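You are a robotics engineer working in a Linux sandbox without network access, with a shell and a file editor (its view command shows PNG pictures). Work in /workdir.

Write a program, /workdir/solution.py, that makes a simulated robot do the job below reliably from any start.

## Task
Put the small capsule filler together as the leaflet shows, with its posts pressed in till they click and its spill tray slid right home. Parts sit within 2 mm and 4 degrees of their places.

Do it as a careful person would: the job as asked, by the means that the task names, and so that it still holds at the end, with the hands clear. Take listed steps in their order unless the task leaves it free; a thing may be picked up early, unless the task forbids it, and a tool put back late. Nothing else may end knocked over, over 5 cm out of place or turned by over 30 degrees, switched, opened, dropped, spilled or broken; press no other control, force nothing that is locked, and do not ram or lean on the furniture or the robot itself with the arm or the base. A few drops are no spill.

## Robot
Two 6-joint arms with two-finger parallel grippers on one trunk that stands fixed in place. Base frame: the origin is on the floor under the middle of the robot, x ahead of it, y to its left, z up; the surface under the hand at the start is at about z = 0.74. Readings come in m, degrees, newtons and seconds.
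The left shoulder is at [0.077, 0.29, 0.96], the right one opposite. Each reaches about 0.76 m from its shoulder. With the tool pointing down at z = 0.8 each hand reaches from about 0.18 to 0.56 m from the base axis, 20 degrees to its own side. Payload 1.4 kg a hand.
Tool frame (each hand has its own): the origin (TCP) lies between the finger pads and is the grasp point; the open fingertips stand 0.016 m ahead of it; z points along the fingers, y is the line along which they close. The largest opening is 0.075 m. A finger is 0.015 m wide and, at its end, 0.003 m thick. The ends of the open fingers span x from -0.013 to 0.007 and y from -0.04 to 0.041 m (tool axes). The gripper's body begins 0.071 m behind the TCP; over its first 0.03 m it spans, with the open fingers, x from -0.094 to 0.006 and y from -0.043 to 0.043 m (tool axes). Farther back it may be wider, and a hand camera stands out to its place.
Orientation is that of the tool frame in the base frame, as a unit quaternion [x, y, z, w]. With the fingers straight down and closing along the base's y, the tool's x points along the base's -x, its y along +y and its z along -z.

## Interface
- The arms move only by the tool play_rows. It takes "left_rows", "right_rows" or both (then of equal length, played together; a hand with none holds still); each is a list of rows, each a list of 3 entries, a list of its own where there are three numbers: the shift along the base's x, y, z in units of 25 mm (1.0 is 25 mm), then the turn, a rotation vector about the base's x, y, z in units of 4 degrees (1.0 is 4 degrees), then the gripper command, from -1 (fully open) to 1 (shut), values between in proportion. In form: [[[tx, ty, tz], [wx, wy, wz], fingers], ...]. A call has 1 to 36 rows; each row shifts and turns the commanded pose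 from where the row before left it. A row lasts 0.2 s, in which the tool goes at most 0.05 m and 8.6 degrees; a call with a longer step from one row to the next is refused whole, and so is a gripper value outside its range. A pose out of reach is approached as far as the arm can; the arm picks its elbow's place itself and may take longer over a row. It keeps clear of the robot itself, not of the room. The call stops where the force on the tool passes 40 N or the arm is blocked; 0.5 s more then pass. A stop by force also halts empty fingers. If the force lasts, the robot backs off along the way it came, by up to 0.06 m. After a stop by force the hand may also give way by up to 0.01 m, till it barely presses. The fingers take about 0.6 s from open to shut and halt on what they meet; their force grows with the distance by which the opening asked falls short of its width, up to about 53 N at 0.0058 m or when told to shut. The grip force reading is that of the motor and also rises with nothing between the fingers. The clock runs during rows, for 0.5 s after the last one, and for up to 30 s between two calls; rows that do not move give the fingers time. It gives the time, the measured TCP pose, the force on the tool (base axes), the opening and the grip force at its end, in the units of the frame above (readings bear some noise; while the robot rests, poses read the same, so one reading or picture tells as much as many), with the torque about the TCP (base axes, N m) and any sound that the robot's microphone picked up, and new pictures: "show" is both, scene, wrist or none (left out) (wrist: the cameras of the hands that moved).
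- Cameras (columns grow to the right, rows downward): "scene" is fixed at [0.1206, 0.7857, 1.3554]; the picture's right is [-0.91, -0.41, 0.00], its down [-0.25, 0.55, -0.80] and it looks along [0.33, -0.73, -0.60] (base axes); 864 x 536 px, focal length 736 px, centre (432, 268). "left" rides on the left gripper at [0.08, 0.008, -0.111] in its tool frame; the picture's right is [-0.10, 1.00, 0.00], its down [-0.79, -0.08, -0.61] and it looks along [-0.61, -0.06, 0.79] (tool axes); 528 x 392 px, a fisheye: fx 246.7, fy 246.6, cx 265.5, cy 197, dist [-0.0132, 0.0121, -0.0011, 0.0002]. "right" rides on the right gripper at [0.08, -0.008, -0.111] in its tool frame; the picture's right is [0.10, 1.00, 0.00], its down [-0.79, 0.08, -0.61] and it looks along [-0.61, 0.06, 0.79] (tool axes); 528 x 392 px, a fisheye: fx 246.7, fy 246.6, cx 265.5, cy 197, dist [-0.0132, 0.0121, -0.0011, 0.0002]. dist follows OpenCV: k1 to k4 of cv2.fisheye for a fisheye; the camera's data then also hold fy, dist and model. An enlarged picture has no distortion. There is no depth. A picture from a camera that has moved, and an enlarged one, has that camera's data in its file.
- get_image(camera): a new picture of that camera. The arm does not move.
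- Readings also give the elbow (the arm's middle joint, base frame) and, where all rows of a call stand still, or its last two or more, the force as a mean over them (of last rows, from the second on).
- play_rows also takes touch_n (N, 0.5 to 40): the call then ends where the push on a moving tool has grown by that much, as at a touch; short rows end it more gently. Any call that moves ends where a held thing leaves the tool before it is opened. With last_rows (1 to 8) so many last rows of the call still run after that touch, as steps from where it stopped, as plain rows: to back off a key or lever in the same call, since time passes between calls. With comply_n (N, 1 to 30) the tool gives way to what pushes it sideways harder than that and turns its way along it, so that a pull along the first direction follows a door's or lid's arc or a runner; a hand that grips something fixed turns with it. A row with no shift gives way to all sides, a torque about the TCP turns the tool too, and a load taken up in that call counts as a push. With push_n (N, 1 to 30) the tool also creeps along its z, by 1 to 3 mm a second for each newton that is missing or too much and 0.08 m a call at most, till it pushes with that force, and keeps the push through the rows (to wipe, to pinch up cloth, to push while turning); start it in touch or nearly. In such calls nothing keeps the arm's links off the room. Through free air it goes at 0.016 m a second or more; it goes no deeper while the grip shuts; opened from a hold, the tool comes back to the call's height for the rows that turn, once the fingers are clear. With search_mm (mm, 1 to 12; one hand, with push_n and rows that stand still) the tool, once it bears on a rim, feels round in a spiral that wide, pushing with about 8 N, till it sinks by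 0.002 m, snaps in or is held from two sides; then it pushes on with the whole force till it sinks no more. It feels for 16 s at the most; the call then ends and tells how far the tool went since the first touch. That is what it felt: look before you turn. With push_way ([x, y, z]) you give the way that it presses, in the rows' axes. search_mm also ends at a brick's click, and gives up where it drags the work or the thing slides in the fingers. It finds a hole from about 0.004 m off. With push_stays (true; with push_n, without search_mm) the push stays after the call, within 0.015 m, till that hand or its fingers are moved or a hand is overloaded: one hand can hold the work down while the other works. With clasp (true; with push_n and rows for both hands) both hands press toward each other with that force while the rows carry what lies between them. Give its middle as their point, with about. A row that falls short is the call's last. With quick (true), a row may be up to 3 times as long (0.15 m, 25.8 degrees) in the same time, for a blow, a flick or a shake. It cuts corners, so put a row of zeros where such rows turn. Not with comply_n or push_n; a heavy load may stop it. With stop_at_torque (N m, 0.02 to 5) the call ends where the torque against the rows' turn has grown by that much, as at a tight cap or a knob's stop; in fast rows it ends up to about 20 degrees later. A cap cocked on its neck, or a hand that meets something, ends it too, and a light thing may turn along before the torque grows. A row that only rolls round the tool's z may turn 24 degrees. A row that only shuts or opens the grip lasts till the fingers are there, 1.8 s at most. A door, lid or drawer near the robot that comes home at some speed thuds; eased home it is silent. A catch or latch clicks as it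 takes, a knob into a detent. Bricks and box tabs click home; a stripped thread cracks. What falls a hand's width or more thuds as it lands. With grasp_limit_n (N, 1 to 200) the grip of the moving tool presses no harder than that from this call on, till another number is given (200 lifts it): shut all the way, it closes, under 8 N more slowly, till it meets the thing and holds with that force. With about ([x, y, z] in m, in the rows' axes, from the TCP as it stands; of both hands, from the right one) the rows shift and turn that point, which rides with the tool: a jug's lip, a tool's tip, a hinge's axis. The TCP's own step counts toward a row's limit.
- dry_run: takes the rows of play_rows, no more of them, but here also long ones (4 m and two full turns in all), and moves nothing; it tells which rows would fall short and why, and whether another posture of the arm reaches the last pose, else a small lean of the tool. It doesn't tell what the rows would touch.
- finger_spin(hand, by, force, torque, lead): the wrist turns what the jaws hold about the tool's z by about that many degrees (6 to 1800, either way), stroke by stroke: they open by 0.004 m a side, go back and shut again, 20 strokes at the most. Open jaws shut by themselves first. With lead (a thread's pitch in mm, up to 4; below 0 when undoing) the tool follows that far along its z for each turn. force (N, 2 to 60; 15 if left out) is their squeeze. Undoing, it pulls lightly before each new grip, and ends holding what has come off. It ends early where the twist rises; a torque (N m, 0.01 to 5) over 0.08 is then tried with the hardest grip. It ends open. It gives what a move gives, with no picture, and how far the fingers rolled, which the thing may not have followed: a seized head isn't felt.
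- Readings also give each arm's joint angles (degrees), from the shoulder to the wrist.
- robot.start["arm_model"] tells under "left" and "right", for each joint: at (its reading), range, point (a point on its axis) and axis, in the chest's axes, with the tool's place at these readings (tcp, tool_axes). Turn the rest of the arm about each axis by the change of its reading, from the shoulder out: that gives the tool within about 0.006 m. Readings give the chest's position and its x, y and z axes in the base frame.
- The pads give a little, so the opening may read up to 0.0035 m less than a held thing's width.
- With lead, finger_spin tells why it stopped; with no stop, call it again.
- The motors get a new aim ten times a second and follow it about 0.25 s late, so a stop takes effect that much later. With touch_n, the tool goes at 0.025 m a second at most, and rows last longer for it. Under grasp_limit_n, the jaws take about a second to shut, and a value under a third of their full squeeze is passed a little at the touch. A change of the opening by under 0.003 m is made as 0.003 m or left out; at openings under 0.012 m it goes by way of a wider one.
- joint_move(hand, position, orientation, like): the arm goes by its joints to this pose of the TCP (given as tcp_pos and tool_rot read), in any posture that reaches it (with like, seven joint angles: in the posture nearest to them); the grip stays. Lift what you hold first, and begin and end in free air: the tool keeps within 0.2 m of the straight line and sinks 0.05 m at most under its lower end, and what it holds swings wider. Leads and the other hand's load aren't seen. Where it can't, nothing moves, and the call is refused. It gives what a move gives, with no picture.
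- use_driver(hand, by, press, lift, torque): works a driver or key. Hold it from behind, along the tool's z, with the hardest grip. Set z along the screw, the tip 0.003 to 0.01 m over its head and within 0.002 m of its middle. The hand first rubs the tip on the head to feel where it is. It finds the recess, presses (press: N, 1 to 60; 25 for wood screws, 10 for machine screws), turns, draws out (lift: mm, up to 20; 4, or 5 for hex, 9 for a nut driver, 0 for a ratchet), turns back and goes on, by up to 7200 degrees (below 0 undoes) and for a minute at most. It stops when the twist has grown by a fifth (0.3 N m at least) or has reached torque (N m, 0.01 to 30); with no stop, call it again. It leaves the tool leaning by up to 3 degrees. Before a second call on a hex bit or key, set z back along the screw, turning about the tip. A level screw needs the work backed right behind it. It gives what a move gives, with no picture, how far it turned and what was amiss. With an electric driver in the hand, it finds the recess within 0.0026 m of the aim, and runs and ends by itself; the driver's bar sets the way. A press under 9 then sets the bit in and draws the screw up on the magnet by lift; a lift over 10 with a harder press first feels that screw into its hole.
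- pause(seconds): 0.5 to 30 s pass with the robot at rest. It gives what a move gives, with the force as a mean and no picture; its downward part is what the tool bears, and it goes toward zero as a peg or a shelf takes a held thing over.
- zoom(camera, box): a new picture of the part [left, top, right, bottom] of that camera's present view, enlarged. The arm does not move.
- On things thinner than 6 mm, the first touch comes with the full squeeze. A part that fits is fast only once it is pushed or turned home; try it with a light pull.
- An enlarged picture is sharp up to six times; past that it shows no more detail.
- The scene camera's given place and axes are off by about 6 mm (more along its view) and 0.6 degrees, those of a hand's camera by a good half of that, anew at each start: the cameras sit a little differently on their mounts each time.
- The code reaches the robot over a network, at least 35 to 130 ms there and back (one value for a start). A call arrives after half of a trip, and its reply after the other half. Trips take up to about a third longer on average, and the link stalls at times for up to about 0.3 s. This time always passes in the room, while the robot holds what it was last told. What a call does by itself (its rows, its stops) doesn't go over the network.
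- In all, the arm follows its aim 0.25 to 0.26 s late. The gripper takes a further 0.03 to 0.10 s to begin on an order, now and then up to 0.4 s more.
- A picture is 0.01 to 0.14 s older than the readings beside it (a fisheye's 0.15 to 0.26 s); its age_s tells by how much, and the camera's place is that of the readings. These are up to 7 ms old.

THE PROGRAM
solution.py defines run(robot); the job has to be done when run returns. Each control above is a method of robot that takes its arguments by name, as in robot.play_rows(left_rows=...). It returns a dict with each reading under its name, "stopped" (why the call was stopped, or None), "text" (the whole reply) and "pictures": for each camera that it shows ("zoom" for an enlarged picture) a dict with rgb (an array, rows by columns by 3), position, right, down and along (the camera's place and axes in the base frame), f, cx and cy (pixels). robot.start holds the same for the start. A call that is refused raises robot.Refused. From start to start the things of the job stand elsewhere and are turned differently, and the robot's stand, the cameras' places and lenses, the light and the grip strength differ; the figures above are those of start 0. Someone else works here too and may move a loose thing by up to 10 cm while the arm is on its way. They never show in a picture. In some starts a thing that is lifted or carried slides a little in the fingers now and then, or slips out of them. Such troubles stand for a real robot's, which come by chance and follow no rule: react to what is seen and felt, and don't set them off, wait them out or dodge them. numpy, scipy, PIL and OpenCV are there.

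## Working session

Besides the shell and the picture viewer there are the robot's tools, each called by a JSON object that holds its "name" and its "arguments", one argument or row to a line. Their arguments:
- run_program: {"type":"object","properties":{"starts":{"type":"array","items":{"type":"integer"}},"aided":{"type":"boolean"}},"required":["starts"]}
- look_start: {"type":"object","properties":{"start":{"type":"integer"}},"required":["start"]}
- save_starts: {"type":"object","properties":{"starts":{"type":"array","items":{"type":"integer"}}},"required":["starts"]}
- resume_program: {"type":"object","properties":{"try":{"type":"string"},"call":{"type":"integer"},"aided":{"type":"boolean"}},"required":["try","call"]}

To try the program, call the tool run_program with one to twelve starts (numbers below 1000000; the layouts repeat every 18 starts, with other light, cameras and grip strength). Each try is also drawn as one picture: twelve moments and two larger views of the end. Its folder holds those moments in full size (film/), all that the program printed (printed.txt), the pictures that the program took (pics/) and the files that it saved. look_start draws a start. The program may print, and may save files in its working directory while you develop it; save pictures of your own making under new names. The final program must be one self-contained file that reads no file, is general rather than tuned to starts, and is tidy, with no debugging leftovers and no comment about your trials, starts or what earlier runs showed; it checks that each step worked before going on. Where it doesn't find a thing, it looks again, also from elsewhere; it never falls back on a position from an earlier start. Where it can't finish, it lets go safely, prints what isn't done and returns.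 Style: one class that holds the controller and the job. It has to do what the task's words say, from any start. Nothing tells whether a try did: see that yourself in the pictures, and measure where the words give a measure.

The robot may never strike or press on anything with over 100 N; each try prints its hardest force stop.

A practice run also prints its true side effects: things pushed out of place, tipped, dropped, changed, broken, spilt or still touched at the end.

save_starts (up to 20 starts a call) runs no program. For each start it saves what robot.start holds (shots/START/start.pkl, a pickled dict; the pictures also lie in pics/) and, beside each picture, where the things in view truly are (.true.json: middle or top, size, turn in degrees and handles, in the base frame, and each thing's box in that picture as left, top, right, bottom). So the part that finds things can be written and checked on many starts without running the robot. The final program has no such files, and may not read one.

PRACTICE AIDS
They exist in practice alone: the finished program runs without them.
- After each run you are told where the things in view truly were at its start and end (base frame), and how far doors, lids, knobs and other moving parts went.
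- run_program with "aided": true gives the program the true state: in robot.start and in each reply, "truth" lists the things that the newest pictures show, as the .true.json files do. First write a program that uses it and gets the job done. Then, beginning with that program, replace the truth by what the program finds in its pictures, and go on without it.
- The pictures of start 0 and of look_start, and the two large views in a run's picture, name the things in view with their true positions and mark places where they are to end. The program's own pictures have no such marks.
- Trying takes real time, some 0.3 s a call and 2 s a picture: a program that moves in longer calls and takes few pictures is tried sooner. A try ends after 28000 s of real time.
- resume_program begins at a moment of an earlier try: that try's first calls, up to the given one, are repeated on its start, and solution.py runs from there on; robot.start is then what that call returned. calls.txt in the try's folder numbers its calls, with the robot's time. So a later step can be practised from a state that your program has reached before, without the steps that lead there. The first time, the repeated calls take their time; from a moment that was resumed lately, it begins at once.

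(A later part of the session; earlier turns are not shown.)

```bash
cd /workdir && sed -n 1,430p dev/job.py
```

```text
from arms import *

TABLE = 0.74
TRAY_FLOOR = TABLE + 4 * MM
Trouble = RuntimeError
SMALL = {"post": ("racked post", "lying post"), "spacer": ("spacer", "lying spacer")}
AWKWARD = 9


class Job:
    def __init__(self, robot):
        self.robot = robot
        self.left, self.right = self.arms = [make_arm(robot.start, side) for side in ("left", "right")]
        self.kinds = all_kinds()
        self.things, self.sightings, self.sounds = [], [], []
        self.base, self.noted, self.last_seen = None, 0, {}
        self.steps = self.leaflet()
        self.read(robot.start)

    # ---- moving

    def read(self, reply):
        self.reply = reply
        self.sounds += [str(reply["heard"])] if reply.get("heard") else []
        for arm in self.arms:
            angles = np.array(reply[arm.side + "_joint angles"])[JOINTS] * DEG
            exact = solve(arm, pose(arm.shift) @ read_pose(reply, arm.side), angles)[0]
            arm.joints = angles + np.clip(exact - angles, -0.06 * DEG, 0.06 * DEG)
            arm.gap = reply[arm.side + "_finger_gap"] / MM
            arm.aim = arm.joints if arm.aim is None else arm.aim

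    def tool(self, arm):
        return forward(arm, arm.joints + arm.offsets)[0]

    def play(self, arm, aims, hold=1):
        """Send joint aims as rows."""
        fingers, rows = float(np.clip(1 - 2 * arm.opening / WIDEST, -1, 1)), []
        for joints in aims:
            step = difference(forward(arm, joints)[0], forward(arm, arm.aim)[0])
            count = int(max(np.linalg.norm(step[:3]) / 0.048, np.linalg.norm(step[3:]) / (8.3 * DEG))) + 1
            rows += [[(step[:3] / count / 0.025).tolist(), (step[3:] / count / (4 * DEG)).tolist(), fingers]] * count
            arm.aim = joints
        rows += [[[0, 0, 0], [0, 0, 0], fingers]] * hold
        for first in range(0, len(rows), 36):
            self.read(self.robot.play_rows(**{arm.side + "_rows": rows[first:first + 36]}))
            reasons = [self.reply["stopped"]] + [text for key, text in self.reply.items() if "out of reach" in key]
            if any(reasons):
                arm.aim, arm.adrift = arm.joints, True
                raise Trouble(f"the {arm.side} arm stopped: {next(filter(None, reasons))}")
        if self.has_dropped(arm):
            raise Trouble(f"the {arm.held.kind.name} slipped out of the fingers")

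    def has_dropped(self, arm):
        return arm.held is not None and arm.gap < arm.held.gap - 3

    def route(self, arm, targets, pace):
        """Joint readings, one for each row, along straight lines through the targets."""
        joints, route = arm.joints + arm.offsets, []
        for target in targets:
            start = forward(arm, joints)[0]
            end, miss = solve(arm, target)
            if miss > 3 * MM:
                raise Trouble(f"a place is out of the {arm.side} arm's reach")
            length = np.linalg.norm(target[:3, 3] - start[:3, 3])
            count = int(1.4 * max(length / (pace * MM), np.abs(end - joints).max() / (min(8, 0.4 * pace) * DEG))) + 1
            for share in (1 - np.cos(np.arange(1, count + 1) / count * np.pi)) / 2:
                between = joints + share * (end - joints)
                frame = pose(start[:3, 3] + share * (target[:3, 3] - start[:3, 3]), forward(arm, between)[0][:3, :3])
                exact, miss = solve(arm, frame, between)
                route.append(np.clip((exact if miss < MM else between) - arm.offsets, arm.limits[0] + 2 * DEG, arm.limits[1] - 2 * DEG))
            joints = end
        return route

    def follow(self, arm, route, force=(0, 0, 0), hold=1):
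        """Lead the joints along a route, ahead by what their friction and the wanted force (one, or one a row) take."""
        forces = np.broadcast_to(force, (len(route), 3)) + (UP * arm.held.kind.weight if arm.held else 0)
        last, sense, aims = arm.joints.copy(), np.zeros(6), []
        for joints, push in zip(route, forces):
            moving = np.abs(joints - last) > 0.1 * DEG
            sense[moving], last[moving] = np.sign(joints - last)[moving], joints[moving]
            aims.append(joints + arm.bias + sense * arm.friction + forward(arm, joints + arm.offsets)[1][:3].T @ push / STIFFNESS)
        self.play(arm, aims, hold)
        return sense

    def move(self, arm, *targets, pace=30):
        """A move through free air, from which the arm learns its friction and sag, or after a stop what it is told."""
        arm.parked = False
        start, route = arm.joints, self.route(arm, targets, pace)
        sense = self.follow(arm, route, hold=2)
        if arm.adrift:
            arm.aim, arm.adrift = arm.aim + arm.joints - route[-1], False
        elif not (arm.held and arm.held.kind.weight > 2):
            lag = np.clip(route[-1] - arm.joints, -DEG, DEG) * (np.abs(route[-1] - start) > DEG)
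            arm.bias += 0.15 * lag
            arm.friction = np.clip(arm.friction + 0.1 * lag * sense, 0.3 * FRICTION, 3 * FRICTION)

    def slide(self, arm, *targets, pace=4, force=(0, 0, 0)):
        """A slow move that may touch things."""
        self.follow(arm, self.route(arm, targets, pace), force)

    def trim(self, arm, point, goal, within=0.5):
        """Bring a point of the tool over a goal by small turns of the wrist."""
        for attempt in range(8):
            tool, jacobian = forward(arm, arm.joints + arm.offsets)
            error = (goal - carry(tool, point))[:2]
            self.trace("trim", attempt, error / MM)
            if np.linalg.norm(error) < (within + 0.05 * attempt) * MM:
                return
            swing = (jacobian[:3] + np.cross(jacobian[3:].T, tool[:3, :3] @ point).T)[:2, 3:5]
            step = np.r_[0, 0, 0, np.linalg.solve(swing, error), 0]
            step[np.abs(step) < 0.07 * DEG] = 0
            back = np.where(np.abs(step) < 0.3 * DEG, -0.4 * DEG * np.sign(step), 0)
            self.follow(arm, [arm.joints + back] * 2 + [arm.joints + (back + step) / 2, arm.joints + step])

    def open(self, arm, opening):
        arm.opening = opening
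        self.play(arm, [], hold=4)

    def other(self, arm):
        return self.left if arm is self.right else self.right

    def park(self, *arms):
        for arm in arms:
            if not arm.parked:
                tool = self.tool(arm)
                place = (arm.points[0] + arm.shift)[:2] + (0.22, 0.06 * np.sign(arm.points[0, 1]))
                self.move(arm, raised(tool, max(0, 0.87 - tool[2, 3]) / MM), pose((*place, 0.97), pointing(bearing(arm, place) / DEG)))
                arm.parked = True

    def distances(self, part, frame, ignore=()):
        """How far (mm) a shape at a frame is from each of the things near it."""
        middle, radius = size_of(part)
        return [distance(part, frame, thing.shape, thing.frame) for thing in self.things if all(thing is not other for other in ignore)
                and apart(carry(frame, middle), thing.frame[:3, 3]) < radius + thing.radius + 25]

    def cost(self, arm, tool, hand, ignore=()):
        """How awkward a pose is, for the arm's reach and for what stands round the hand."""
        effort = strain(arm, tool)
        if effort == np.inf:
            return effort
        over_floor = (carry(tool, hand.points[hand.points[:, 2] < -10 * MM])[:, 2].min() - TRAY_FLOOR) / MM
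        return effort + 3 * np.exp(-np.array([over_floor] + self.distances(hand, tool, ignore)) / 3).sum()

    def travel(self, arm, target, low=30):
        """Go to a pose by the lowest way that is clear, with the other arm out of the way."""
        self.park(self.other(arm))
        start, hand = self.tool(arm), hand_shape(max(arm.gap, arm.opening))
        bodies = [(hand, np.eye(4))] + ([(arm.held.shape, arm.held.grip)] if arm.held else [])

        def room(tool):
            return min(min([(carry(tool @ grip, part.points)[:, 2].min() - TABLE) / MM + 18 - low] + self.distances(part, tool @ grip))
                       for part, grip in bodies)

        wanted, ways = min(18, room(start), room(target)) - 1.5, []
        for lift in (None, 0, 15, 30, 50, 70, 90):
            height = max(start[2, 3], target[2, 3]) / MM + (lift or 0)
            way = [] if lift is None else [raised(end, height - end[2, 3] / MM) for end in (start, target) if height > end[2, 3] / MM + 1]
            if all(solve(arm, frame)[1] < 2 * MM for frame in way):
                ways.append((min(room(forward(arm, joints + arm.offsets)[0]) for joints in self.route(arm, way + [target], 22)), way))
                if ways[-1][0] >= wanted:
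                    break
        self.move(arm, *max(ways, key=lambda way: way[0])[1], target, pace=20 if arm.held else 30)

    # ---- looking

    def look(self, arm, centre, radius):
        """An enlarged view round a place, with the fingers left out."""
        tool = self.tool(arm)
        x, y, z = carry(inverse(tool @ arm.mount), centre)
        lens, angle = arm.lens, np.arctan2(np.hypot(x, y), z)
        middle = np.array([lens["cx"], lens["cy"]]) + lens["f"] * angle * unit(np.array([x, y]))
        half = max(20, lens["f"] * np.arctan(radius * MM / np.linalg.norm((x, y, z))))
        box = np.clip(np.r_[middle - half, middle + half], (0, 0, 40, 40), (488, 352, 528, 392))
        picture = self.robot.zoom(camera=arm.side, box=[int(value) for value in box])["pictures"]["zoom"]
        bare = make_view(picture, tool @ arm.mount)
        view = covered(bare, finger_shape(arm.gap), tool)
        view.bare = bare
        return view

    def view_pose(self, arm, centre, height, roll=0, lean=0):
        """A pose, at most this high (mm) and as near to the wish as the arm allows, whose camera shows a place."""
        options, hand = [], hand_shape(arm.opening)
        for slant in (0, 10, 20, 30, 40):
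            for scale in (1, 0.8, 0.6, 1.6):
                for less_roll in (1, 0.5):
                    tool = pose((0, 0, 0), pointing(bearing(arm, centre) / DEG + roll * less_roll, slant))
                    sight = tool[:3, :3] @ (-np.sin(14 * DEG), 0, np.cos(14 * DEG))
                    camera = tool[:3, :3] @ arm.mount[:3, 3]
                    lift = max(height * scale, min(height, 100)) * MM
                    tool[:3, 3] = centre + sight * (lift + camera[2]) / sight[2] - camera
                    outward = (tool[:3, 3] - arm.points[0] - arm.shift)[:2]
                    tool[:2, 3] += unit(outward) * max(0, 0.21 - np.linalg.norm(outward))
                    options.append((abs(slant - lean) / 10 + 6 * abs(1 - scale) + 3 * (1 - less_roll), tool))
        for _, tool in sorted(options, key=lambda option: option[0]):
            if strain(arm, tool) < 2.5 and min(self.distances(hand, tool) + [99]) > 14:
                return tool
        raise Trouble(f"the {arm.side} camera can't be brought over a place")

    def fits(self, arm, view, sort, frame, reach, yaws, cell, tries=4):
        """Fits of a sort of thing in a view, best first."""
        known = sum(sighting.arm is arm for sighting in self.sightings)
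        prior = spread(8, 2.5, sort.slack, 5) if known > 5 else spread(10, 6, 2.5, 4) if known > 2 else spread(12, 10, 5, 5)
        fits = search(view, sort.shape, frame, reach, yaws if sort.period else [0], prior, cell, tries)
        self.trace("fits", sort.name, view, sort.shape, fits)
        return fits

    def sweep(self, arm, name, centre, reach, height):
        """Look from high up for a big thing within reach (mm) of a place, and note it."""
        sort = self.kinds[name]
        size = size_of(sort.shape)[1]
        self.travel(arm, self.view_pose(arm, centre, height))
        view = self.look(arm, centre, min(reach + size, 280))
        fit = self.fits(arm, view, sort, pose(centre), reach, range(0, sort.period, 3), max(2.5, size / 50), 5)[0]
        if fit.score > sort.good:
            self.note(name, fit.frame, fit.score)

    def comb(self, arm, names, centre):
        """Note the small things of these sorts that lie round a place."""
        self.travel(arm, self.view_pose(arm, centre, 170))
        view, found = self.look(arm, centre, 140), []
        for thing in self.things:
            if thing.radius > 45 and "post" not in thing.kind.name and thing.kind.name != "plate tray":
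                view = covered(view, thing.shape, thing.frame)
        for name in names:
            sort = self.kinds[name]
            yaws = range(0, sort.period, int(120 / size_of(sort.shape)[1]) + 1)
            found += [(name, fit) for fit in self.fits(arm, view, sort, pose(centre) @ sort.rest, 120, yaws, 1.0, 7) if fit.score > sort.good]
        for name, fit in found:
            thing = self.note(name, fit.frame, fit.score)
            twins = [twin for twin in self.known(*names, "socket") if apart(self.middle(twin), self.middle(thing)) < 14]
            self.forget(*sorted(twins, key=lambda twin: twin.score - twin.kind.good)[:-1])

    def seek(self, arm, name, centre, reach=130, count=1):
        """Look for things of a sort till so many are known: round a place first, then all over the bench."""
        names = SMALL.get(name, (name,))
        near = [centre + np.r_[shift, 0] * MM for shift in ((0, 0), (-70, 0), (50, 80), (50, -80), (-50, 120), (-50, -120))]
        far = [np.array((x, y, centre[2])) for x in (0.3, 0.48) for y in np.arange(-0.45, 0.46, 0.15)]
        for k, place in enumerate(near + sorted(far, key=lambda place: apart(place, centre))):
            if len(self.known(*names)) >= count:
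                break
            looker = arm if apart(place, arm.points[0]) < max(500, apart(place, self.other(arm).points[0])) else self.other(arm)
            try:
                self.comb(looker, names, place) if name in SMALL else self.sweep(looker, name, place, reach, 160 if k else 255)
            except Trouble as trouble:
                self.recover(trouble)
        if not self.known(*names):
            raise Trouble(f"the {name} was not found")
        return self.known(*names)[0]

    def note(self, name, frame, score=1.0):
        sort = self.kinds[name]
        middle, radius = size_of(sort.shape)
        self.noted += 1
        thing = Record(kind=sort, shape=sort.shape, frame=frame, score=score, number=self.noted,
                       radius=radius + np.linalg.norm(middle) / MM, guided=False)
        self.things.append(thing)
        return thing

    def forget(self, *things):
        self.things = [thing for thing in self.things if all(thing is not other for other in things)]

    def known(self, *names):
        return [thing for thing in self.things if thing.kind.name in names]

    def middle(self, thing):
        return carry(thing.frame, size_of(thing.shape)[0])

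    def locate(self, arm, thing, reach=14):
        """Correct a thing's place from where the hand is now; false if it is not there."""
        radius = size_of(thing.shape)[1]
        view = self.look(arm, self.middle(thing), radius + reach + 6)
        fit = self.fits(arm, view, thing.kind, thing.frame, reach, range(-9, 10, 3), min(1.5, 0.4 + radius / 60), 3)[0]
        if fit.score > thing.kind.good:
            thing.frame, thing.score = fit.frame, fit.score
        return fit.score > thing.kind.good

    # ---- learning where the hands truly are

    def sight(self, arm, fit, view, mark=None, height=TABLE):
        """Learn from a fit of the fingers, or of a marked thing that lies level."""
        tilt = 0.3 if height == TABLE else 0.8
        covariance = np.linalg.inv(fit.info * np.outer(UNITS, UNITS) + 1e-4 * np.eye(6))
        covariance += np.diag(np.square((0.7, 0.7, 0.7, tilt, tilt, 0.2) if mark else (0.1, 0.1, 0.1, 0.4, 0.4, 0.4)))
        seen = inverse(view.camera) @ fit.frame
        self.sightings.append(Record(arm=arm, mark=mark, joints=arm.joints, seen=seen,
                                     frame=flat_pose(*fit.frame[:2, 3], height, heading(fit.frame)),
                                     weight=np.linalg.inv(np.linalg.cholesky(covariance))))
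        errors = adjust(self.arms, self.sightings)
        self.trace("adjusted", np.array(errors).round(), arm.offsets / DEG, arm.shift / MM)
        frame = self.tool(arm) @ arm.mount @ seen
        return flat_pose(*frame[:2, 3], height, heading(frame))

    def find_fingers(self, arm):
        sights = []
        for opening in (18, WIDEST):
            self.open(arm, opening)
            view = self.look(arm, carry(self.tool(arm), np.array((5, 0, -10)) * MM), 62).bare
            view.camera = arm.mount
            sights.append((view, finger_shape(arm.gap)))
        guesses = [pose(np.array([x, y, 0]) * MM) for x in range(-12, 13, 4) for y in range(-8, 9, 4)]
        fits = [refine(sights, guess, spread(5, 5, 0.4, 0.4), 2.5, np.eye(4)) for guess in guesses]
        fit = max(fits, key=lambda fit: fit.score)
        self.trace("fits", "fingers", *sights[0], [fit])
        if fit.score > 0.5:
            self.sight(arm, fit, sights[0][0])

    def calibrate(self, arm, name, centre, views):
        """Find a thing that lies level at the height of a place and look at it from several sides: (height, roll, lean) each."""
        for view_height, roll, lean in views:
            thing = self.seek(arm, name, centre, 170)
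            self.travel(arm, self.view_pose(arm, self.middle(thing), view_height, roll, lean))
            view = self.look(arm, self.middle(thing), size_of(thing.shape)[1] + 30)
            yaws = [flip + yaw for flip in ((0, 180) if name == "base" else (0,)) for yaw in range(-9, 10, 3)]
            fit = self.fits(arm, view, thing.kind, thing.frame, 45, yaws, 2, 5)[0]
            if fit.score < thing.kind.good:
                self.forget(thing)
                continue
            settled = sum(sighting.arm is arm for sighting in self.sightings) > 3
            if settled and apart(fit.frame[:3, 3], thing.frame[:3, 3]) > 20 or abs(wrap(heading(fit.frame) - heading(thing.frame))) > 1:
                thing.number = self.noted = self.noted + 1
            thing.frame = self.sight(arm, fit, view, thing.number, centre[2])
        return self.seek(arm, name, centre, 170)

    def complete_rack(self, tray):
        """The posts stand in a row of sockets along one end of their tray: note all four at the end where some were seen."""
        seen = self.known("racked post")
        rows = [carry(tray.frame, np.array([(x, y, 4) for x in SOCKET_PLACES]) * MM) for y in (SOCKET_ROW, -SOCKET_ROW)]
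        row = max(rows, key=lambda row: sum(apart(place, post.frame[:3, 3]) < 15 for place in row for post in seen))
        self.forget(*seen)
        for place in row:
            self.note("racked post", pose(place))

    def survey_tray(self, arm, name, parts):
        """Find an arm's tray and the big parts on it, and calibrate the arm on the first of them; gives the floor's middle."""
        self.park(*self.arms)
        self.find_fingers(arm)
        tray = self.seek(arm, name, np.array([0.41, arm.points[0, 1], TABLE]), 160)
        self.forget(tray)
        centre = np.r_[tray.frame[:2, 3], TRAY_FLOOR]
        self.calibrate(arm, parts[0], centre, [(160, 0, 0), (100, 70, 0), (100, -70, 0), (100, 0, 20), (100, 0, 0)])
        tray = self.seek(arm, name, np.r_[centre[:2], TABLE], 60)
        tray.frame = flat_pose(*tray.frame[:2, 3], TABLE, heading(tray.frame))
        for part in parts:
            self.seek(arm, part, centre, 170)
        return np.r_[tray.frame[:2, 3], TRAY_FLOOR]

    def survey(self):
        """Find the trays, the base and the loose parts, and calibrate both hands on them."""
        self.things = []
        plates = self.survey_tray(self.right, "plate tray", ("red plate", "yellow plate", "blue plate", "tamper"))
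        posts = self.survey_tray(self.left, "post tray", ("spill tray",))
        self.last_seen = {step.name: posts if step.arm is self.left else plates for step in self.steps}
        for x, y in ((-90, 100), (90, 100), (90, -100), (-90, -100)):
            self.comb(self.left, SMALL["spacer"] + ("racked post",), posts + np.array([x, y, 0]) * MM)
        self.complete_rack(self.known("post tray")[0])
        for arm in self.arms:
            self.base = self.calibrate(arm, "base", np.r_[(plates + posts)[:2] / 2, TABLE], [(75, 0, 0), (80, 60, 0), (80, -60, 0), (70, 0, 20)])

    # ---- taking and putting

    def stance(self, arm, sort, frame):
        """Where a thing at a frame rests; a round thing is taken to face away from the arm."""
        stance = frame @ inverse(sort.rest)
        return stance if sort.period else stance @ flat_pose(0, 0, 0, bearing(arm, stance[:3, 3]) - heading(stance))

    def best_place(self, arm, grip, hand, places, bound=np.inf, ignore=()):
        """The cheapest (cost, frame) of places, each a (cost, frame), for a thing held at a grip."""
        best = (bound, None)
        for price, frame in sorted(places, key=lambda place: place[0]):
            if price < best[0]:
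                best = min(best, (price + self.cost(arm, frame @ inverse(grip), hand, ignore), frame), key=lambda place: place[0])
        return best

    def plan(self, arm, thing, places, frame=None):
        """The (cost, grip) that best suits both the taking of a thing, where it is or at a frame, and one of its places."""
        stance = self.stance(arm, thing.kind, thing.frame if frame is None else frame)
        hands, options = {opening: hand_shape(opening) for opening in {grip.opening for grip in thing.kind.grips}}, []
        for grip in thing.kind.grips:
            tool = grip_pose(grip, stance)
            options.append((grip.cost + self.cost(arm, tool, hands[grip.opening], [thing]), grip, tool))
        best = (np.inf, None)
        for price, grip, tool in sorted(options, key=lambda option: option[0]):
            if price < best[0]:
                hold = inverse(tool) @ stance @ thing.kind.rest
                more, place = self.best_place(arm, hold, hands[grip.opening], places, best[0] - price, [thing])
                best = best if place is None else (price + more, grip)
        return best

    def approach(self, arm, thing, places):
        """Hover over a thing and see that it is still there; gives the grip, or None if the thing is gone."""
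        for _ in range(4):
            price, grip = self.plan(arm, thing, places)
            if price > 3 * AWKWARD:
                raise Trouble(f"there is no way to take the {thing.kind.name}")
            self.trace("grip", thing.kind.name, price, grip.heading, grip.lean)
            tool = grip_pose(grip, self.stance(arm, thing.kind, thing.frame))
            hover = (carry(thing.frame, thing.shape.points)[:, 2].max() - carry(tool, PINCH)[2]) / MM + 8
            arm.opening = grip.opening
            self.travel(arm, raised(tool, hover + 17))
            if not self.locate(arm, thing):
                return None
            truer = grip_pose(grip, self.stance(arm, thing.kind, thing.frame))
            if np.abs(difference(truer, tool) / UNITS).max() < 8:
                self.move(arm, raised(truer, hover), pace=12)
                return grip if self.locate(arm, thing, 6) else None
        return None

    def take(self, arm, thing, grip):
        """Go down round a thing and shut the fingers on it; false if they came up empty."""
        stance = self.stance(arm, thing.kind, thing.frame)
        tool, frame = grip_pose(grip, stance), stance @ thing.kind.rest
        self.move(arm, raised(tool, 4), pace=8)
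        self.trim(arm, PINCH, carry(tool, PINCH), 1.2)
        self.slide(arm, tool, pace=3)
        if difference(self.tool(arm), tool)[2] > 1.5 * MM:
            self.slide(arm, raised(tool, -1.5), pace=3)
        self.trace("at grip", difference(self.tool(arm), tool) / UNITS)
        return self.shut(arm, thing, frame, grip)

    def shut(self, arm, thing, frame, grip):
        self.open(arm, 0)
        self.trace("gap", arm.gap, grip.width)
        if not max(3.5, grip.width - 6) < arm.gap < grip.width + 2:
            self.open(arm, grip.opening)
            self.rise(arm)
            return False
        pinched = carry(inverse(frame), carry(grip_pose(grip, frame @ inverse(thing.kind.rest)), PINCH))
        thing.grip, thing.gap, thing.opening = inverse(self.tool(arm)) @ frame, arm.gap, grip.opening
        thing.grip[1, 3] -= carry(thing.grip, pinched)[1]
        self.forget(thing)
```

```bash
cd /workdir && sed -n 430,850p dev/job.py
```

```text
        self.forget(thing)
        if thing.kind.name == "racked post":
            self.note("socket", thing.frame)
            thing.kind, thing.shape = self.kinds["post"], self.kinds["post"].shape
        arm.held, thing.score = thing, 0
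        return True

    def release(self, arm, rise=30):
        """Open the fingers and lift them off; gives the thing."""
        thing = arm.held
        thing.frame, arm.held = self.tool(arm) @ thing.grip, None
        arm.opening = min(thing.opening, thing.gap + 12)
        self.follow(arm, [arm.joints] * 3)
        self.move(arm, raised(self.tool(arm), rise), pace=8)
        return thing

    def rise(self, arm):
        """Lift the hand straight up till it and its load clear the posts."""
        tool = self.tool(arm)
        lowest = carry(tool @ arm.held.grip, arm.held.shape.points)[:, 2].min() if arm.held else carry(tool, PINCH)[2]
        height = POST_TOP + 18 - (lowest - TABLE) / MM
        if height > 0:
            self.move(arm, raised(tool, height), pace=8)

    def free_places(self, thing):
        """(cost, frame) of a few clear places on the trays where a thing could be laid, turned every way."""
        sort, spots = thing.kind, []
        if sort.name == "post":
            return [(0, socket.frame @ flat_pose(0, 0, 0, yaw * DEG)) for socket in self.known("socket") for yaw in range(0, 360, 30)]
        trays, size = self.known("post tray", "plate tray"), size_of(sort.shape)[1]
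        disc = shape([ring(0, 0, 5, size)], [cylinder(size, 0, 20)])
        for tray in trays:
            steps = np.linspace(size - 115, 115 - size, 7)
            for place in carry(tray.frame, np.array(lattice(steps, steps, 4)) * MM):
                near = np.array(self.distances(disc, pose(place), [thing, *trays]))
                reach = min(apart(place, arm.points[0]) for arm in self.arms)
                spots.append((4 * np.exp(-near / 12).sum() + ((reach - 340) / 80) ** 2 + apart(place, thing.frame[:3, 3]) / 400, place))
        chosen = []
        for price, place in sorted(spots, key=lambda spot: spot[0]):
            if len(chosen) < 4 and all(apart(place, other) > 70 for _, other in chosen):
                chosen.append((price, place))
        return [(price, flat_pose(*place, yaw * DEG) @ sort.rest) for price, place in chosen for yaw in range(0, 360, 30)]

    def put_down(self, arm, places):
        """Lay the held thing at the best of some places, and note it there."""
        held = arm.held
        place = self.best_place(arm, held.grip, hand_shape(held.opening), places)[1]
        if place is None:
            place = self.tool(arm) @ held.grip
            place = raised(place, (TRAY_FLOOR - carry(place, held.shape.points)[:, 2].min()) / MM)
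        tool = place @ inverse(held.grip)
        self.travel(arm, raised(tool, 20))
        self.slide(arm, raised(tool, -2), pace=3)
        self.note("racked post" if held.kind.name == "post" else held.kind.name, place)
        self.forget(*(socket for socket in self.known("socket") if apart(socket.frame[:3, 3], place[:3, 3]) < 5))
        self.release(arm)

    def recover(self, trouble):
        """After a mishap: take note of a lost part, leave one that is in its guides, and lift the hands clear."""
        print("Trying again:", trouble)
        self.trace("TROUBLE", str(trouble))
        for arm in self.arms:
            try:
                if self.has_dropped(arm):
                    self.last_seen[arm.held.kind.part] = np.r_[(self.tool(arm) @ arm.held.grip)[:2, 3], TRAY_FLOOR]
                    arm.held = None
                elif arm.held and (arm.held.guided or arm.held is self.base):
                    self.release(arm)
                if not arm.parked:
                    self.rise(arm)
            except (Trouble, self.robot.Refused) as further:
                print("And:", further)

    # ---- the base

    def base_places(self):
        """Where the base could stand, in easy reach of both hands and with its open side toward the left one."""
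        trays = np.array([tray.frame[:3, 3] for tray in self.known("post tray", "plate tray")])
        room_needed = joined(self.base.kind.shape, self.kinds["spill tray"].shape, (0, -56, BASE_TOP))
        places = []
        for x in trays[:, 0].min() + np.arange(-0.05, 0.08, 0.02):
            for y in trays[:, 1].mean() + np.arange(-0.06, 0.061, 0.015):
                frame = flat_pose(x, y, TABLE, bearing(self.right, (x, y)) + np.pi)
                reach = np.array([apart((x, y), arm.points[0]) for arm in self.arms])
                near = np.array(self.distances(room_needed, frame, [self.base]))
                places.append((np.sum(((reach - 390) / (55, 100)) ** 2) + 4 * np.exp(-near / 12).sum(), frame))
        return sorted(places, key=lambda place: place[0])

    def place_base(self):
        """Carry the base, just above the table, to where both hands can work on it."""
        arm = self.left
        for _ in range(5):
            if not self.known("base"):
                self.base = self.calibrate(arm, "base", np.r_[self.base.frame[:2, 3], TABLE], [(70, 0, 10)])
            base, goal = self.base, self.base_places()[0][1]
            self.trace("base goal", base.frame, goal)
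            if apart(goal[:3, 3], base.frame[:3, 3]) < 25 and abs(wrap(heading(goal) - heading(base.frame))) < 15 * DEG:
                return
            places = [(abs(off) / 12, goal @ flat_pose(0, 0, 0, off * DEG)) for off in (0, 10, -10, 45, -45, 90, -90)]
            arm = min(self.arms, key=lambda arm: self.plan(arm, base, places)[0])
            grip = self.approach(arm, base, places)
            if grip and self.take_base(arm, grip):
                tool = self.best_place(arm, base.grip, hand_shape(WIDEST), places + [(99, base.frame)])[1] @ inverse(base.grip)
                self.move(arm, raised(self.tool(arm), 12), pace=5)
                self.travel(arm, raised(tool, 12), low=8)
                self.slide(arm, raised(tool, -2), pace=3)
                self.release(arm)
            self.forget(base)
        raise Trouble("the base could not be set in place")

    def take_base(self, arm, grip):
        """Hook one finger over the base's front, set the other down behind the back stop, and shut them."""
        base = self.base
        tool = grip_pose(grip, base.frame)
        front = -base.frame[:3, 1] * MM
        self.move(arm, raised(pose(3 * front) @ tool, 7), pace=5)
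        self.trace("hook", difference(self.tool(arm), tool) / UNITS)
        self.slide(arm, raised(pose(-4 * front) @ tool, 7), pace=3)
        self.trace("hooked", difference(self.tool(arm), tool) / UNITS)
        self.slide(arm, raised(pose(-4 * front) @ tool, -5), pace=3)
        self.trace("down", difference(self.tool(arm), tool) / UNITS)
        return self.shut(arm, base, base.frame, grip)

    # ---- fitting parts

    def fetch(self, step):
        """Pick up a part in a way that suits one of its seats, laying it out afresh first if there is no such way."""
        places = [(price, self.base.frame @ seat) for price, seat in step.seats]
        needed = sum(other.name == step.name and not other.done for other in self.steps)
        for _ in range(6):
            self.seek(step.arm, step.name, self.last_seen[step.name], count=needed)
            things = sorted(self.known(*SMALL.get(step.name, (step.name,))), key=lambda thing: thing.kind.good - thing.score)[:needed]
            thing = min(things, key=lambda thing: ("lying" in thing.kind.name, apart(thing.frame[:3, 3], self.base.frame[:3, 3])))
            arm, goals = step.arm, places
            if thing.kind.name == "lying spacer":
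                ends = (thing.frame, thing.frame @ pose((0, 0, SPACER_LENGTH * MM), turn((np.pi, 0, 0))))
                thing.frame = min(ends, key=lambda frame: self.plan(arm, thing, places, frame)[0])
            price = self.plan(arm, thing, places)[0]
            if price > AWKWARD and thing.kind.name != "racked post":
                stops = [(cost + self.plan(arm, thing, places, frame)[0], frame) for cost, frame in self.free_places(thing)]
                prices = [self.plan(each, thing, stops)[0] for each in self.arms]
                self.trace("relay", price, prices)
                if min(prices) < price:
                    arm, goals = self.arms[np.argmin(prices)], stops
            grip = self.approach(arm, thing, goals)
            self.last_seen[step.name] = np.r_[self.middle(thing)[:2], TRAY_FLOOR]
            if grip and self.take(arm, thing, grip):
                self.move(arm, raised(self.tool(arm), 24), pace=6)
                self.watch_held(arm)
                if goals is places:
                    return
                self.put_down(arm, goals)
            self.forget(thing)
        raise Trouble(f"the {step.name} could not be taken")

    def watch_held(self, arm):
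        """See how the held part sits in the fingers, and whether it has slid there; gives the view."""
        held, tool = arm.held, self.tool(arm)
        frame, pinch = tool @ held.grip, tool @ pose(PINCH)
        middle, radius = size_of(held.shape)
        view = self.look(arm, carry(frame, middle), radius + 14)
        mapping = np.kron(np.eye(2), tool[:3, :3])
        mapping[:3, 3:] = np.cross(tool[:3, :3].T, frame[:3, 3] - pinch[:3, 3]).T
        snug, loose = (mapping @ np.diag(np.square(play * UNITS)) @ mapping.T for play in ((1.5, 0.7, 1.2, 0.8, 1.2, 1), (4, 0.7, 4, 1, 6, 1)))
        fit = max((refine([(view, held.shape)], frame, snug, blur) for blur in (1, 2.5)), key=lambda fit: fit.score)
        if fit.score < max(held.kind.good + 0.05, 0.88 * held.score):
            slips = [pose(np.array([x, 0, z]) * MM, turn((0, pitch * DEG, 0))) for x, z in ((0, 0), (4, 3), (-4, -3), (0, 7), (8, 6), (-8, -6), (3, 12))
                     for pitch in (0, 7, -7, 15, -15, 25, -25, 36, -36)]
            rough = max((refine([(view, held.shape)], pinch @ slip @ inverse(pinch) @ frame, loose, 3) for slip in slips), key=lambda fit: fit.score)
            slid = refine([(view, held.shape)], rough.frame, snug, 1)
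            self.trace("slid?", fit.score, slid.score, np.linalg.solve(mapping, difference(slid.frame, frame)) / UNITS)
            fit = slid if slid.score > fit.score + 0.05 else fit
        self.trace("fits", "held " + held.kind.name, view, held.shape, [fit])
        self.trace("in hand", np.linalg.solve(mapping, difference(fit.frame, frame)) / UNITS, arm.gap)
        if fit.score < 0.6 * held.kind.good:
            raise Trouble(f"the {held.kind.name} can't be made out in the fingers")
        held.grip, held.score = inverse(tool) @ fit.frame, fit.score
        return view

    def watch_base(self, arm, reach, part, frame, views=()):
        """Correct the base's place from where the hand is now, looking past a part at a frame."""
        base = self.base
        views = [covered(view, part, frame) for view in (self.look(arm, self.middle(base), 100 + reach), *views)]
        level, prior = flat_pose(*base.frame[:2, 3], TABLE, heading(base.frame)), spread(6, 2.5, 0.7, 3)
        guesses = [base.frame]
        if reach:
            yaws = range(-6, 7, 3) if reach < 40 else range(-45, 46, 3)
            guesses += [fit.frame for fit in search(views[0], base.shape, level, reach, yaws, prior, 1.5, 2)]
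        fit = max((refine([(view, base.shape) for view in views], guess, prior, 1.5) for guess in guesses), key=lambda fit: fit.score)
        self.trace("fits", "assembly", views[0], base.shape, [fit])
        if fit.score > 0.38:
            base.frame = fit.frame
        return fit.score > 0.38

    def watch(self, arm, reach=0):
        """See both the held part and the base, searching farther for the base if it has moved."""
        view = self.watch_held(arm)
        if not any(self.watch_base(arm, each, arm.held.shape, self.tool(arm) @ arm.held.grip, [view]) for each in (reach, 30, 110)):
            raise Trouble("the base is not where it stood")

    def offset(self, arm, seat):
        """Where the held part is (mm, degrees) from a seat, along the base's axes."""
        return difference(inverse(self.base.frame) @ self.tool(arm) @ arm.held.grip, seat) / UNITS

    def over(self, arm, seat, height):
        """The tool's pose that has the held part a height (mm) over a seat."""
        return self.base.frame @ raised(seat, height) @ inverse(arm.held.grip)

    def bring(self, step):
        """Carry the held part over the best of its seats; gives that seat."""
        arm = step.arm
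        hand = hand_shape(min(arm.held.opening, arm.held.gap + 12))
        price, frame = self.best_place(arm, arm.held.grip, hand, [(price, self.base.frame @ seat) for price, seat in step.seats])
        self.trace("bring", price)
        if price > 3 * AWKWARD:
            raise Trouble(f"the {step.name} can't be brought to its place")
        seat = inverse(self.base.frame) @ frame
        self.travel(arm, self.over(arm, seat, step.entry - seat[2, 3] / MM + 20))
        self.watch(arm, 16)
        return seat

    def line_up(self, arm, seat, height):
        """Hold the part a little height (mm) over its seat, exactly in line."""
        for attempt in range(3):
            self.move(arm, *(self.over(arm, seat, height + more) for more in ((8, 0) if attempt else (0,))), pace=5)
            self.watch(arm)
            if (np.abs(self.offset(arm, seat) - (0, 0, height, 0, 0, 0)) < (4, 4, 2.5, 2.2, 2.2, 2.2)).all():
                break
        self.trim(arm, arm.held.grip[:3, 3], (self.base.frame @ seat)[:3, 3])
        self.trace("lined up", self.offset(arm, seat))

    def lower(self, arm, seat, height, pace=2.5):
        self.slide(arm, raised(self.tool(arm), height - self.offset(arm, seat)[2]), pace=pace)
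        self.trace("lowered", height, self.offset(arm, seat))

    def wiggle(self, arm, force, size=1.0):
        """Bear down (N) while the wrist circles a little (degrees)."""
        angles = np.arange(12) * np.pi / 3
        circle = np.c_[np.zeros((12, 3)), np.cos(angles), np.sin(angles), np.sin(angles / 2)] * size * DEG
        self.follow(arm, [*(arm.joints + circle), arm.joints], -UP * force)

    def thread(self, arm, seat, entry):
        """Lower the held part into or onto its guides, which it meets at a height (mm) over its seat."""
        for along, across in ((0, 0), (0, 0), (1.3, 0), (-1.3, 0), (0, 1), (0, -1), (2.6, 0), (-2.6, 0)):
            axes = self.base.frame[:3, :3].T @ turn(UP * heading(self.tool(arm)))
            self.line_up(arm, pose(axes @ (along, across, 0) * MM) @ seat, entry + 3.5)
            self.lower(arm, seat, entry - 8)
            if self.offset(arm, seat)[2] > entry - 4:
                self.wiggle(arm, 3)
                self.trace("wiggled", self.offset(arm, seat))
            self.watch(arm)
            if self.offset(arm, seat)[2] < entry - 4 and np.abs(self.offset(arm, seat)[:2]).max() < 3.5:
                return
            self.trace("STUCK", self.offset(arm, seat))
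            self.move(arm, raised(self.tool(arm), entry + 10 - self.offset(arm, seat)[2]), pace=5)
        raise Trouble(f"the {arm.held.kind.name} does not go in")

    def press(self, arm, seat):
        """Push a post down, harder each time, till it clicks."""
        ramp = np.r_[np.linspace(0.2, 1, 9), 1, 1, 0.6, 0.3, 0.1, 0]
        for force in (24, 29, 34):
            if not self.sounds:
                self.follow(arm, [arm.joints] * len(ramp), np.outer(ramp, -UP * force))
                self.trace("pressed", force, self.offset(arm, seat), self.sounds)

    def settle(self, arm, seat):
        """Lead a part down its guides, jiggling it where it binds."""
        for depth in (1, -1, -3):
            self.lower(arm, seat, depth, 4)
            if self.offset(arm, seat)[2] < 3.5:
                return
            self.wiggle(arm, 3)

    def slide_in(self, arm, seat):
        """Push the spill tray along its rails till it meets the back stop."""
        for beyond in range(8):
            before = self.offset(arm, seat)[1]
            goal = min(before + 20, 1 + beyond / 2)
            self.slide(arm, self.over(arm, pose((0, goal * MM, 0)) @ seat, -1.5), pace=3)
            self.watch(arm, 12)
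            _, depth, height = self.offset(arm, seat)[:3]
            self.trace("slid", self.offset(arm, seat))
            if not arm.held.guided and (depth < -46 or height > 3):
                self.slide(arm, self.over(arm, pose((0, -60 * MM, 0)) @ seat, 0), pace=3)
                raise Trouble("the spill tray missed its rails")
            arm.held.guided = True
            if goal > 0 and depth > -0.7:
                return

    def inspect(self, step):
        """Look for a part in its guides; gives the thing, or None if it is not there. Its offset from home is noted."""
        arm, sort = step.arm, self.kinds[step.name]
        middle, radius = size_of(sort.shape)
        for outlook in (None, (85, 0, 15), (85, 45, 15), (85, -45, 15)):
            home = self.base.frame @ step.home
            if outlook:
                arm.opening = WIDEST
                self.travel(arm, self.view_pose(arm, carry(home, middle), *outlook))
            elif apart(self.tool(arm)[:3, 3], home[:3, 3]) > 70:
                continue
            if not any(self.watch_base(arm, reach, sort.shape, home) for reach in (12, 110)):
                continue
            home, way = self.base.frame @ step.home, self.base.frame[:3, :3] @ step.way * MM
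            view = self.look(arm, carry(home, middle) + way * step.run / 2, radius + step.run / 2 + 8)
            prior = spread(0.4, 0.4, 1.5, 1)
            prior[:3, :3] += 9 * np.outer(way, way)
            fits = [refine([(view, sort.shape)], pose(way * out) @ home, prior, 1.5) for out in np.arange(0, step.run + 2, 3)]
            fit = max(fits, key=lambda fit: fit.score)
            self.trace("fits", "set " + step.name, view, sort.shape, [fit])
            if fit.score > 0.9 * sort.good:
                step.offset = difference(inverse(self.base.frame) @ fit.frame, step.home) / UNITS
                self.trace("lies", step.offset)
                thing = self.note(step.name, fit.frame, fit.score)
                self.forget(thing)
                thing.guided = step.offset[:3] @ step.way < step.run - 3
                return thing
        return None

    def leaflet(self):
        """The steps in their order. A part meets its guides at the height entry and runs along them to its home (mm)."""
        def step(name, arm, place, entry, yaws, lifts=(0,), play=1.8):
            home = pose(np.array(place) * MM)
            seats = [(abs(yaw) / 200 * (len(yaws) > 2) + lift / 20, raised(home, lift) @ flat_pose(0, 0, 0, (yaw + 90 * (len(yaws) > 2)) * DEG))
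                     for yaw in yaws for lift in lifts]
            return Record(name=name, arm=arm, home=home, entry=entry, seats=seats, way=UP, run=entry - place[2], play=play, done=False)

        spill = step("spill tray", self.left, (0, 0.25, BASE_TOP), BASE_TOP, [0], play=1.0)
        spill.seats, spill.way, spill.run = [(0, pose((0, -58 * MM, 0)) @ spill.home)], np.array([0, -1, 0]), 48
        steps, height, any_way = [spill], BASE_TOP + COLLAR + SPACER_LENGTH, range(-150, 181, 30)
        steps += [step("post", self.left, (x, y, BASE_TOP - PIN), BASE_TOP, any_way, play=0.7) for x, y in POST_PLACES]
        steps += [step("spacer", self.left, (x, y, BASE_TOP + COLLAR), POST_TOP, any_way, (0, 22, 42)) for x, y in POST_PLACES]
        for colour, thickness in (("blue", 9), ("yellow", 9), ("red", 12)):
            steps.append(step(colour + " plate", self.right, (0, 0, height), POST_TOP, (0, 180)))
            height += thickness
        return steps + [step("tamper", self.right, (0, 0, height - TAMPER_PINS), height, (0, 180))]

    def lead_in(self, step, thing):
        """Get hold of a step's part in its guides, taking it where it already is or bringing it there; gives its seat."""
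        arm = step.arm
        if thing:
            grip = self.approach(arm, thing, [(0, thing.frame)])
            if not (grip and self.take(arm, thing, grip)):
                raise Trouble(f"the {step.name} could not be taken again")
            if thing.guided:
                self.watch(arm)
                return step.home @ flat_pose(0, 0, 0, heading(self.tool(arm) @ thing.grip) - heading(self.base.frame)) if not thing.kind.period else step.home
            self.move(arm, raised(self.tool(arm), 15), pace=6)
        elif not arm.held:
            self.fetch(step)
        seat = self.bring(step)
        if step.name == "spill tray":
            self.line_up(arm, seat, 3)
            self.lower(arm, seat, -2)
            return step.home
        self.thread(arm, seat, step.entry - seat[2, 3] / MM)
        arm.held.guided = True
        return seat

    def install(self, step, look_first=False):
        """Carry out one step of the leaflet and see that the part sits as it should, trying again where it doesn't."""
        arm, self.sounds, pressed = step.arm, [], 0
        drive = {"spill tray": self.slide_in, "post": self.press}.get(step.name, self.settle)
        for attempt in range(10):
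            try:
                thing = self.inspect(step) if (attempt or look_first) and not arm.held else None
                if thing and step.name == "post":
                    step.done = bool(self.sounds) or pressed > 1 and step.offset[2] < step.play
                elif thing:
                    step.done = step.offset[:3] @ step.way < step.play and np.abs(step.offset[3:5]).max() < 3
                if step.done:
                    return
                seat = self.lead_in(step, thing)
                self.sounds = []
                drive(arm, seat)
                pressed += 1
                self.release(arm, max(30, POST_TOP + 12 - (carry(self.tool(arm), PINCH)[2] - TABLE) / MM))
            except (Trouble, self.robot.Refused) as trouble:
                self.recover(trouble)
                if arm.held and attempt % 2:
                    self.put_down(arm, self.free_places(arm.held))
        raise Trouble(f"the {step.name} could not be fitted")

    def persist(self, action):
        for attempt in range(3):
            try:
                return action()
            except (Trouble, self.robot.Refused) as trouble:
                self.recover(trouble)
        raise Trouble("the work could not be set up")

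    def assemble(self):
        self.persist(self.survey)
        self.trace("save", "survey")
        self.persist(self.place_base)
        self.work()

    def work(self):
        for step in self.steps:
            if not step.done:
                self.trace("save", "step%d" % [each is step for each in self.steps].index(True))
                self.install(step)
                self.base.shape = joined(self.base.shape, self.kinds[step.name].shape, step.home[:3, 3] / MM)
        self.trace("save", "all")
        self.steps[0].done = False
        self.install(self.steps[0], look_first=True)

    def leave(self):
        """Lay down whatever is still held and take both hands clear."""
        for arm in self.arms:
            for _ in range(3):
                try:
                    if arm.held:
                        self.put_down(arm, self.free_places(arm.held))
                    self.park(arm)
                except (Trouble, self.robot.Refused) as trouble:
                    self.recover(trouble)

    def trace(self, *details):
        pass
```

```bash
cd /workdir && ls runs | tail -12; ls runs/023_start1; grep -v "^\[[0-9]*\] \(trim\|#\|in hand\|adjusted\)" runs/023_start1/log.txt | cut -c1-190 | head -150
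```

```text
017_start0
018_start0
019_start0
020_start0
021_start0
022_start0
023_start1
023_start11
023_start17
023_start2
023_start3
023_start9
all.state
calls.txt
dbg
film
film.png
log.txt
pics
printed.txt
solution.py
step0.state
step1.state
step10.state
step11.state
step12.state
step2.state
step3.state
step4.state
step5.state
step6.state
step7.state
step8.state
step9.state
survey.state
[78] saved survey
[78] cpu 29 real 103 sim 166
[78] base goal (440.6 -68.4 740.0 yaw 99.0 tilt 0.0) (400.7 -41.6 740.0 yaw -142.4 tilt 0.0)
[78] grip base 1.14 180 0
[83] hook [ 3.66  1.2   7.75  0.06 -0.16  0.14]
[84] hooked [-1.93  1.14  6.64  0.1  -0.43  0.01]
[85] down [-1.28 -0.26  1.82  0.39 -0.42  0.08]
[86] gap 71.5 71
[95] base goal (402.6 -42.7 740.0 yaw -143.0 tilt 0.0) (400.7 -41.6 740.0 yaw -142.4 tilt 0.0)
[95] saved step0
[95] cpu 32 real 120 sim 204
[95] grip spill tray 0.43 0 8
[103] at grip [ 0.27 -0.51 -0.28  0.02  0.1  -0.  ]
[104] gap 10.9 12
[106] bring 0.02
[114] lined up [ 0.28  0.26  3.83  0.07  0.87 -0.42]
[115] lowered -2 [ 0.74  1.44  0.3   0.36  0.76 -0.43]
[118] slid [ -0.48 -36.93   0.37  -0.24  -0.12   0.32]
[121] slid [ -0.71 -17.97   0.35  -0.22  -0.17   0.25]
[124] slid [ 0.35  0.14 -0.02 -0.61 -0.33 -0.1 ]
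[128] lies [ 0.26 -0.05 -0.21 -0.44 -0.45 -0.25]
[128] saved step1
[128] cpu 36 real 147 sim 252
[128] grip racked post 0.37 0 20
[139] at grip [-0.97 -0.68 -1.76  0.16  0.11  0.01]
[140] gap 6.5 8
[142] bring 0.0
[144] slid? 0.48 0.48 [-0.37  0.01  0.46 -0.15  0.3   0.05]
[149] lined up [-0.31 -0.1  12.14 -0.33  0.31  0.03]
[150] lowered 2.0 [-0.67 -0.15  2.29 -0.44  0.25  0.14]
[153] reply {'heard': 'snap'}
[153] pressed 24 [-0.51 -0.33  0.58 -0.45  0.26 -0.1 ] ['snap']
[157] lies [ 0.03 -0.12 -0.13 -0.82 -0.32  0.  ]
[157] saved step2
[157] cpu 40 real 170 sim 298
[157] grip racked post 0.19 0 13
[163] at grip [-0.84 -0.89 -0.36  0.05 -0.11 -0.17]
[164] gap 6.5 8
[166] bring 0.06
[168] slid? 0.53 0.54 [ 0.75  0.17 -1.17  0.13 -0.55 -0.02]
[180] lined up [-0.24 -0.39 15.91  0.84  0.36  0.18]
[181] lowered 2.0 [-0.83 -0.16  2.85  0.88  0.38  0.29]
[184] reply {'heard': 'snap'}
[184] pressed 24 [-0.48 -0.35  0.34  0.79  0.34  0.29] ['snap']
[188] lies [-0.23 -0.14 -0.16 -0.48  0.18 -0.  ]
[188] saved step3
[188] cpu 44 real 193 sim 344
[188] grip racked post 0.31 0 13
[195] at grip [-0.18  0.22 -0.19 -0.11  0.22  0.01]
[196] gap 6.5 8
[198] bring 0.31
[200] slid? 0.46 0.45 [ 0.06  0.04 -0.1  -0.1  -0.    0.03]
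[203] slid? 0.34 0.34 [-1.1  -0.17  1.71 -0.02  0.82  0.01]
[210] lined up [ 0.12  0.41 20.33 -0.54 -0.61  0.12]
[211] lowered 2.0 [ 0.19  2.58  9.31 -0.3  -0.68  0.15]
[212] wiggled [-0.53  2.8   9.96 -0.36 -0.47  0.07]
[213] slid? 0.35 0.35 [ 0.24  0.03 -0.4  -0.02 -0.07  0.01]
[214] STUCK [ 1.53  2.59 10.01 -0.66 -0.59 -0.11]
[217] slid? 0.33 0.33 [ 0.37  0.06 -0.55  0.08 -0.17 -0.02]
[219] lined up [-0.3   0.13 14.71 -0.31 -0.43  0.02]
[220] lowered 2.0 [ 0.24  1.38  8.62 -0.04 -0.4   0.07]
[221] wiggled [-0.55 -1.29  4.74 -0.6  -0.26 -0.1 ]
[222] slid? 0.32 0.33 [-0.6  -0.45  8.52 -0.26 -6.94 -0.06]
[224] reply {'heard': 'snap'}
[224] pressed 24 [ 0.15 -0.03  1.09 -0.18  0.19 -0.31] ['snap']
[228] lies [ 0.03 -0.01 -0.55 -0.49  0.14  0.  ]
[228] saved step4
[228] cpu 52 real 230 sim 410
[228] grip racked post 0.45 0 20
[234] at grip [ 0.44  0.83  0.33 -0.01 -0.19 -0.06]
[235] gap 6.5 8
[237] bring 0.09
[239] slid? 0.55 0.56 [ 0.68  0.19 -1.14  0.05 -0.51 -0.01]
[242] slid? 0.3 0.31 [ -3.35  -0.59  -0.78   0.94 -11.33  -0.48]
[246] lined up [ 0.02 -0.57 15.32 -0.12  0.03  0.08]
[247] lowered 2.0 [-0.17  0.05  2.54  0.13  0.03  0.04]
[248] slid? 0.17 0.24 [ 6.89 -1.22 -3.96  1.22  5.42 -0.46]
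[249] STUCK [  2.38 -12.22   3.62  -5.35  -1.34   0.01]
[252] slid? 0.11 0.39 [-5.75  1.3   1.15 -0.5  -9.79  1.06]
[255] slid? 0.35 0.37 [ -0.9   -0.76  14.65   1.39 -11.49  -0.62]
[264] lined up [-1.2   0.02 18.11 -0.28  0.54  0.67]
[265] lowered 2.0 [-0.39  0.71  2.68 -0.27  0.5   0.65]
[266] slid? 0.24 0.31 [ -0.02  -0.21  -7.23   1.71 -22.01  -0.39]
[267] STUCK [ 1.23 17.8   7.88 21.79 -0.87  0.24]
[268] TROUBLE a place is out of the left arm's reach
[269] bring 0.97
[271] slid? 0.2 0.46 [-2.06  0.09  0.13 -2.11 26.41  0.19]
[283] lined up [ 1.07 -2.6  14.59 -0.98  1.02 -0.67]
[284] lowered 2.0 [ 1.    0.9   4.26 -0.38  1.02 -0.61]
[285] slid? 0.54 0.52 [ 2.1   0.07 -0.01  0.23 -4.66 -0.05]
[287] reply {'heard': 'snap'}
[287] pressed 24 [-0.53 -0.13 -0.02 -0.43  0.65 -0.42] ['snap']
[291] lies [-0.31  0.03  0.12 -0.09  0.09  0.01]
[291] saved step5
[291] cpu 65 real 290 sim 517
[291] grip spacer 1.62 30 13
[299] at grip [ 0.43 -1.12  0.2  -0.25 -0.06 -0.09]
[300] gap 12.2 14
[302] bring 1.45
[318] lined up [ 0.32  0.13 37.9  -0.44  0.32 -0.07]
[319] lowered 24.0 [ 0.83  3.12 32.09 -0.03  0.2  -0.12]
[320] wiggled [ 0.65 -0.4  29.39 -0.85  0.16 -0.33]
[322] STUCK [ 0.38 -0.12 29.32 -0.82 -0.06 -0.28]
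[328] lined up [ 0.32 -0.01 35.71 -0.05 -0.05 -0.28]
[329] lowered 24.0 [ 0.6  -0.53 25.17 -0.28 -0.26 -0.19]
[332] lowered 1 [ 0.48 -0.87  2.73  0.1  -0.2  -0.11]
[336] lies [-0.1  -0.43  0.01  0.26 -0.3   0.01]
[336] saved step6
[336] cpu 70 real 328 sim 581
[336] grip spacer 1.51 0 13
[338] grip spacer 1.71 0 13
[344] at grip [ 1.88 -0.79  0.85 -0.2  -0.55  0.05]
[345] gap 12.5 14
[347] bring 1.26
[354] lined up [ 0.77  0.05 56.63  0.03 -0.42 -0.09]
[355] lowered 46.0 [-0.04  2.62 54.39  0.66 -0.23 -0.03]
[356] wiggled [-0.63 -0.26 51.78 -0.01 -0.07 -0.06]
[358] STUCK [ 0.76 -0.4  50.92 -0.1  -0.43 -0.28]
[363] lined up [ 0.19 -0.08 58.61  0.1  -0.1   0.11]
[364] lowered 46.0 [ 0.05 -0.36 47.31  0.1  -0.1   0.11]
[367] lowered 1 [-0.49 -0.4   2.26  0.29  0.14  0.21]
[371] lies [-0.22 -0.15  0.73  0.36 -0.01 -0.  ]
[371] saved step7
[371] cpu 77 real 359 sim 632
[371] grip spacer 1.6 30 13
[379] at grip [-0.92  0.63 -0.37 -0.18 -0.01  0.07]
[380] gap 12.2 14
[382] bring 1.58
[389] lined up [-0.   -0.22 36.86 -0.09 -0.5  -0.01]
[390] lowered 24.0 [ 0.15  0.15 25.46  0.15 -0.6   0.05]
[393] lowered 1 [ 0.83 -0.19  1.98  0.4  -0.26 -0.04]
[397] lies [ 0.57  0.06  0.06 -0.4  -0.09 -0.01]
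[397] saved step8
[397] cpu 82 real 382 sim 674
[397] grip lying spacer 6.96 180 -32
[401] grip lying spacer 8.46 180 -22
[405] relay 9.16 [np.float64(12.68655181655523), np.float64(32.55975420077354)]
[405] grip lying spacer 9.16 180 -22
[409] grip lying spacer 8.43 180 -22
[413] grip lying spacer 8.29 180 -22
[417] relay 9.14 [np.float64(12.681640877503881), np.float64(33.1085998666299)]
[417] grip lying spacer 9.14 180 -22
[419] TROUBLE the spacer could not be taken
[431] grip spacer 1.74 -30 13
[437] at grip [-0.22  0.22 -0.38  0.04 -0.15 -0.05]
[438] gap 12.5 14
[440] bring 1.77
[449] lined up [ 1.17 -0.38 56.34  0.13 -0.56 -0.11]
[450] lowered 46.0 [-0.25 -0.88 45.78  0.19 -0.2  -0.06]
[453] lowered 1 [ 0.05 -0.93  1.58  0.21 -0.23 -0.  ]
```

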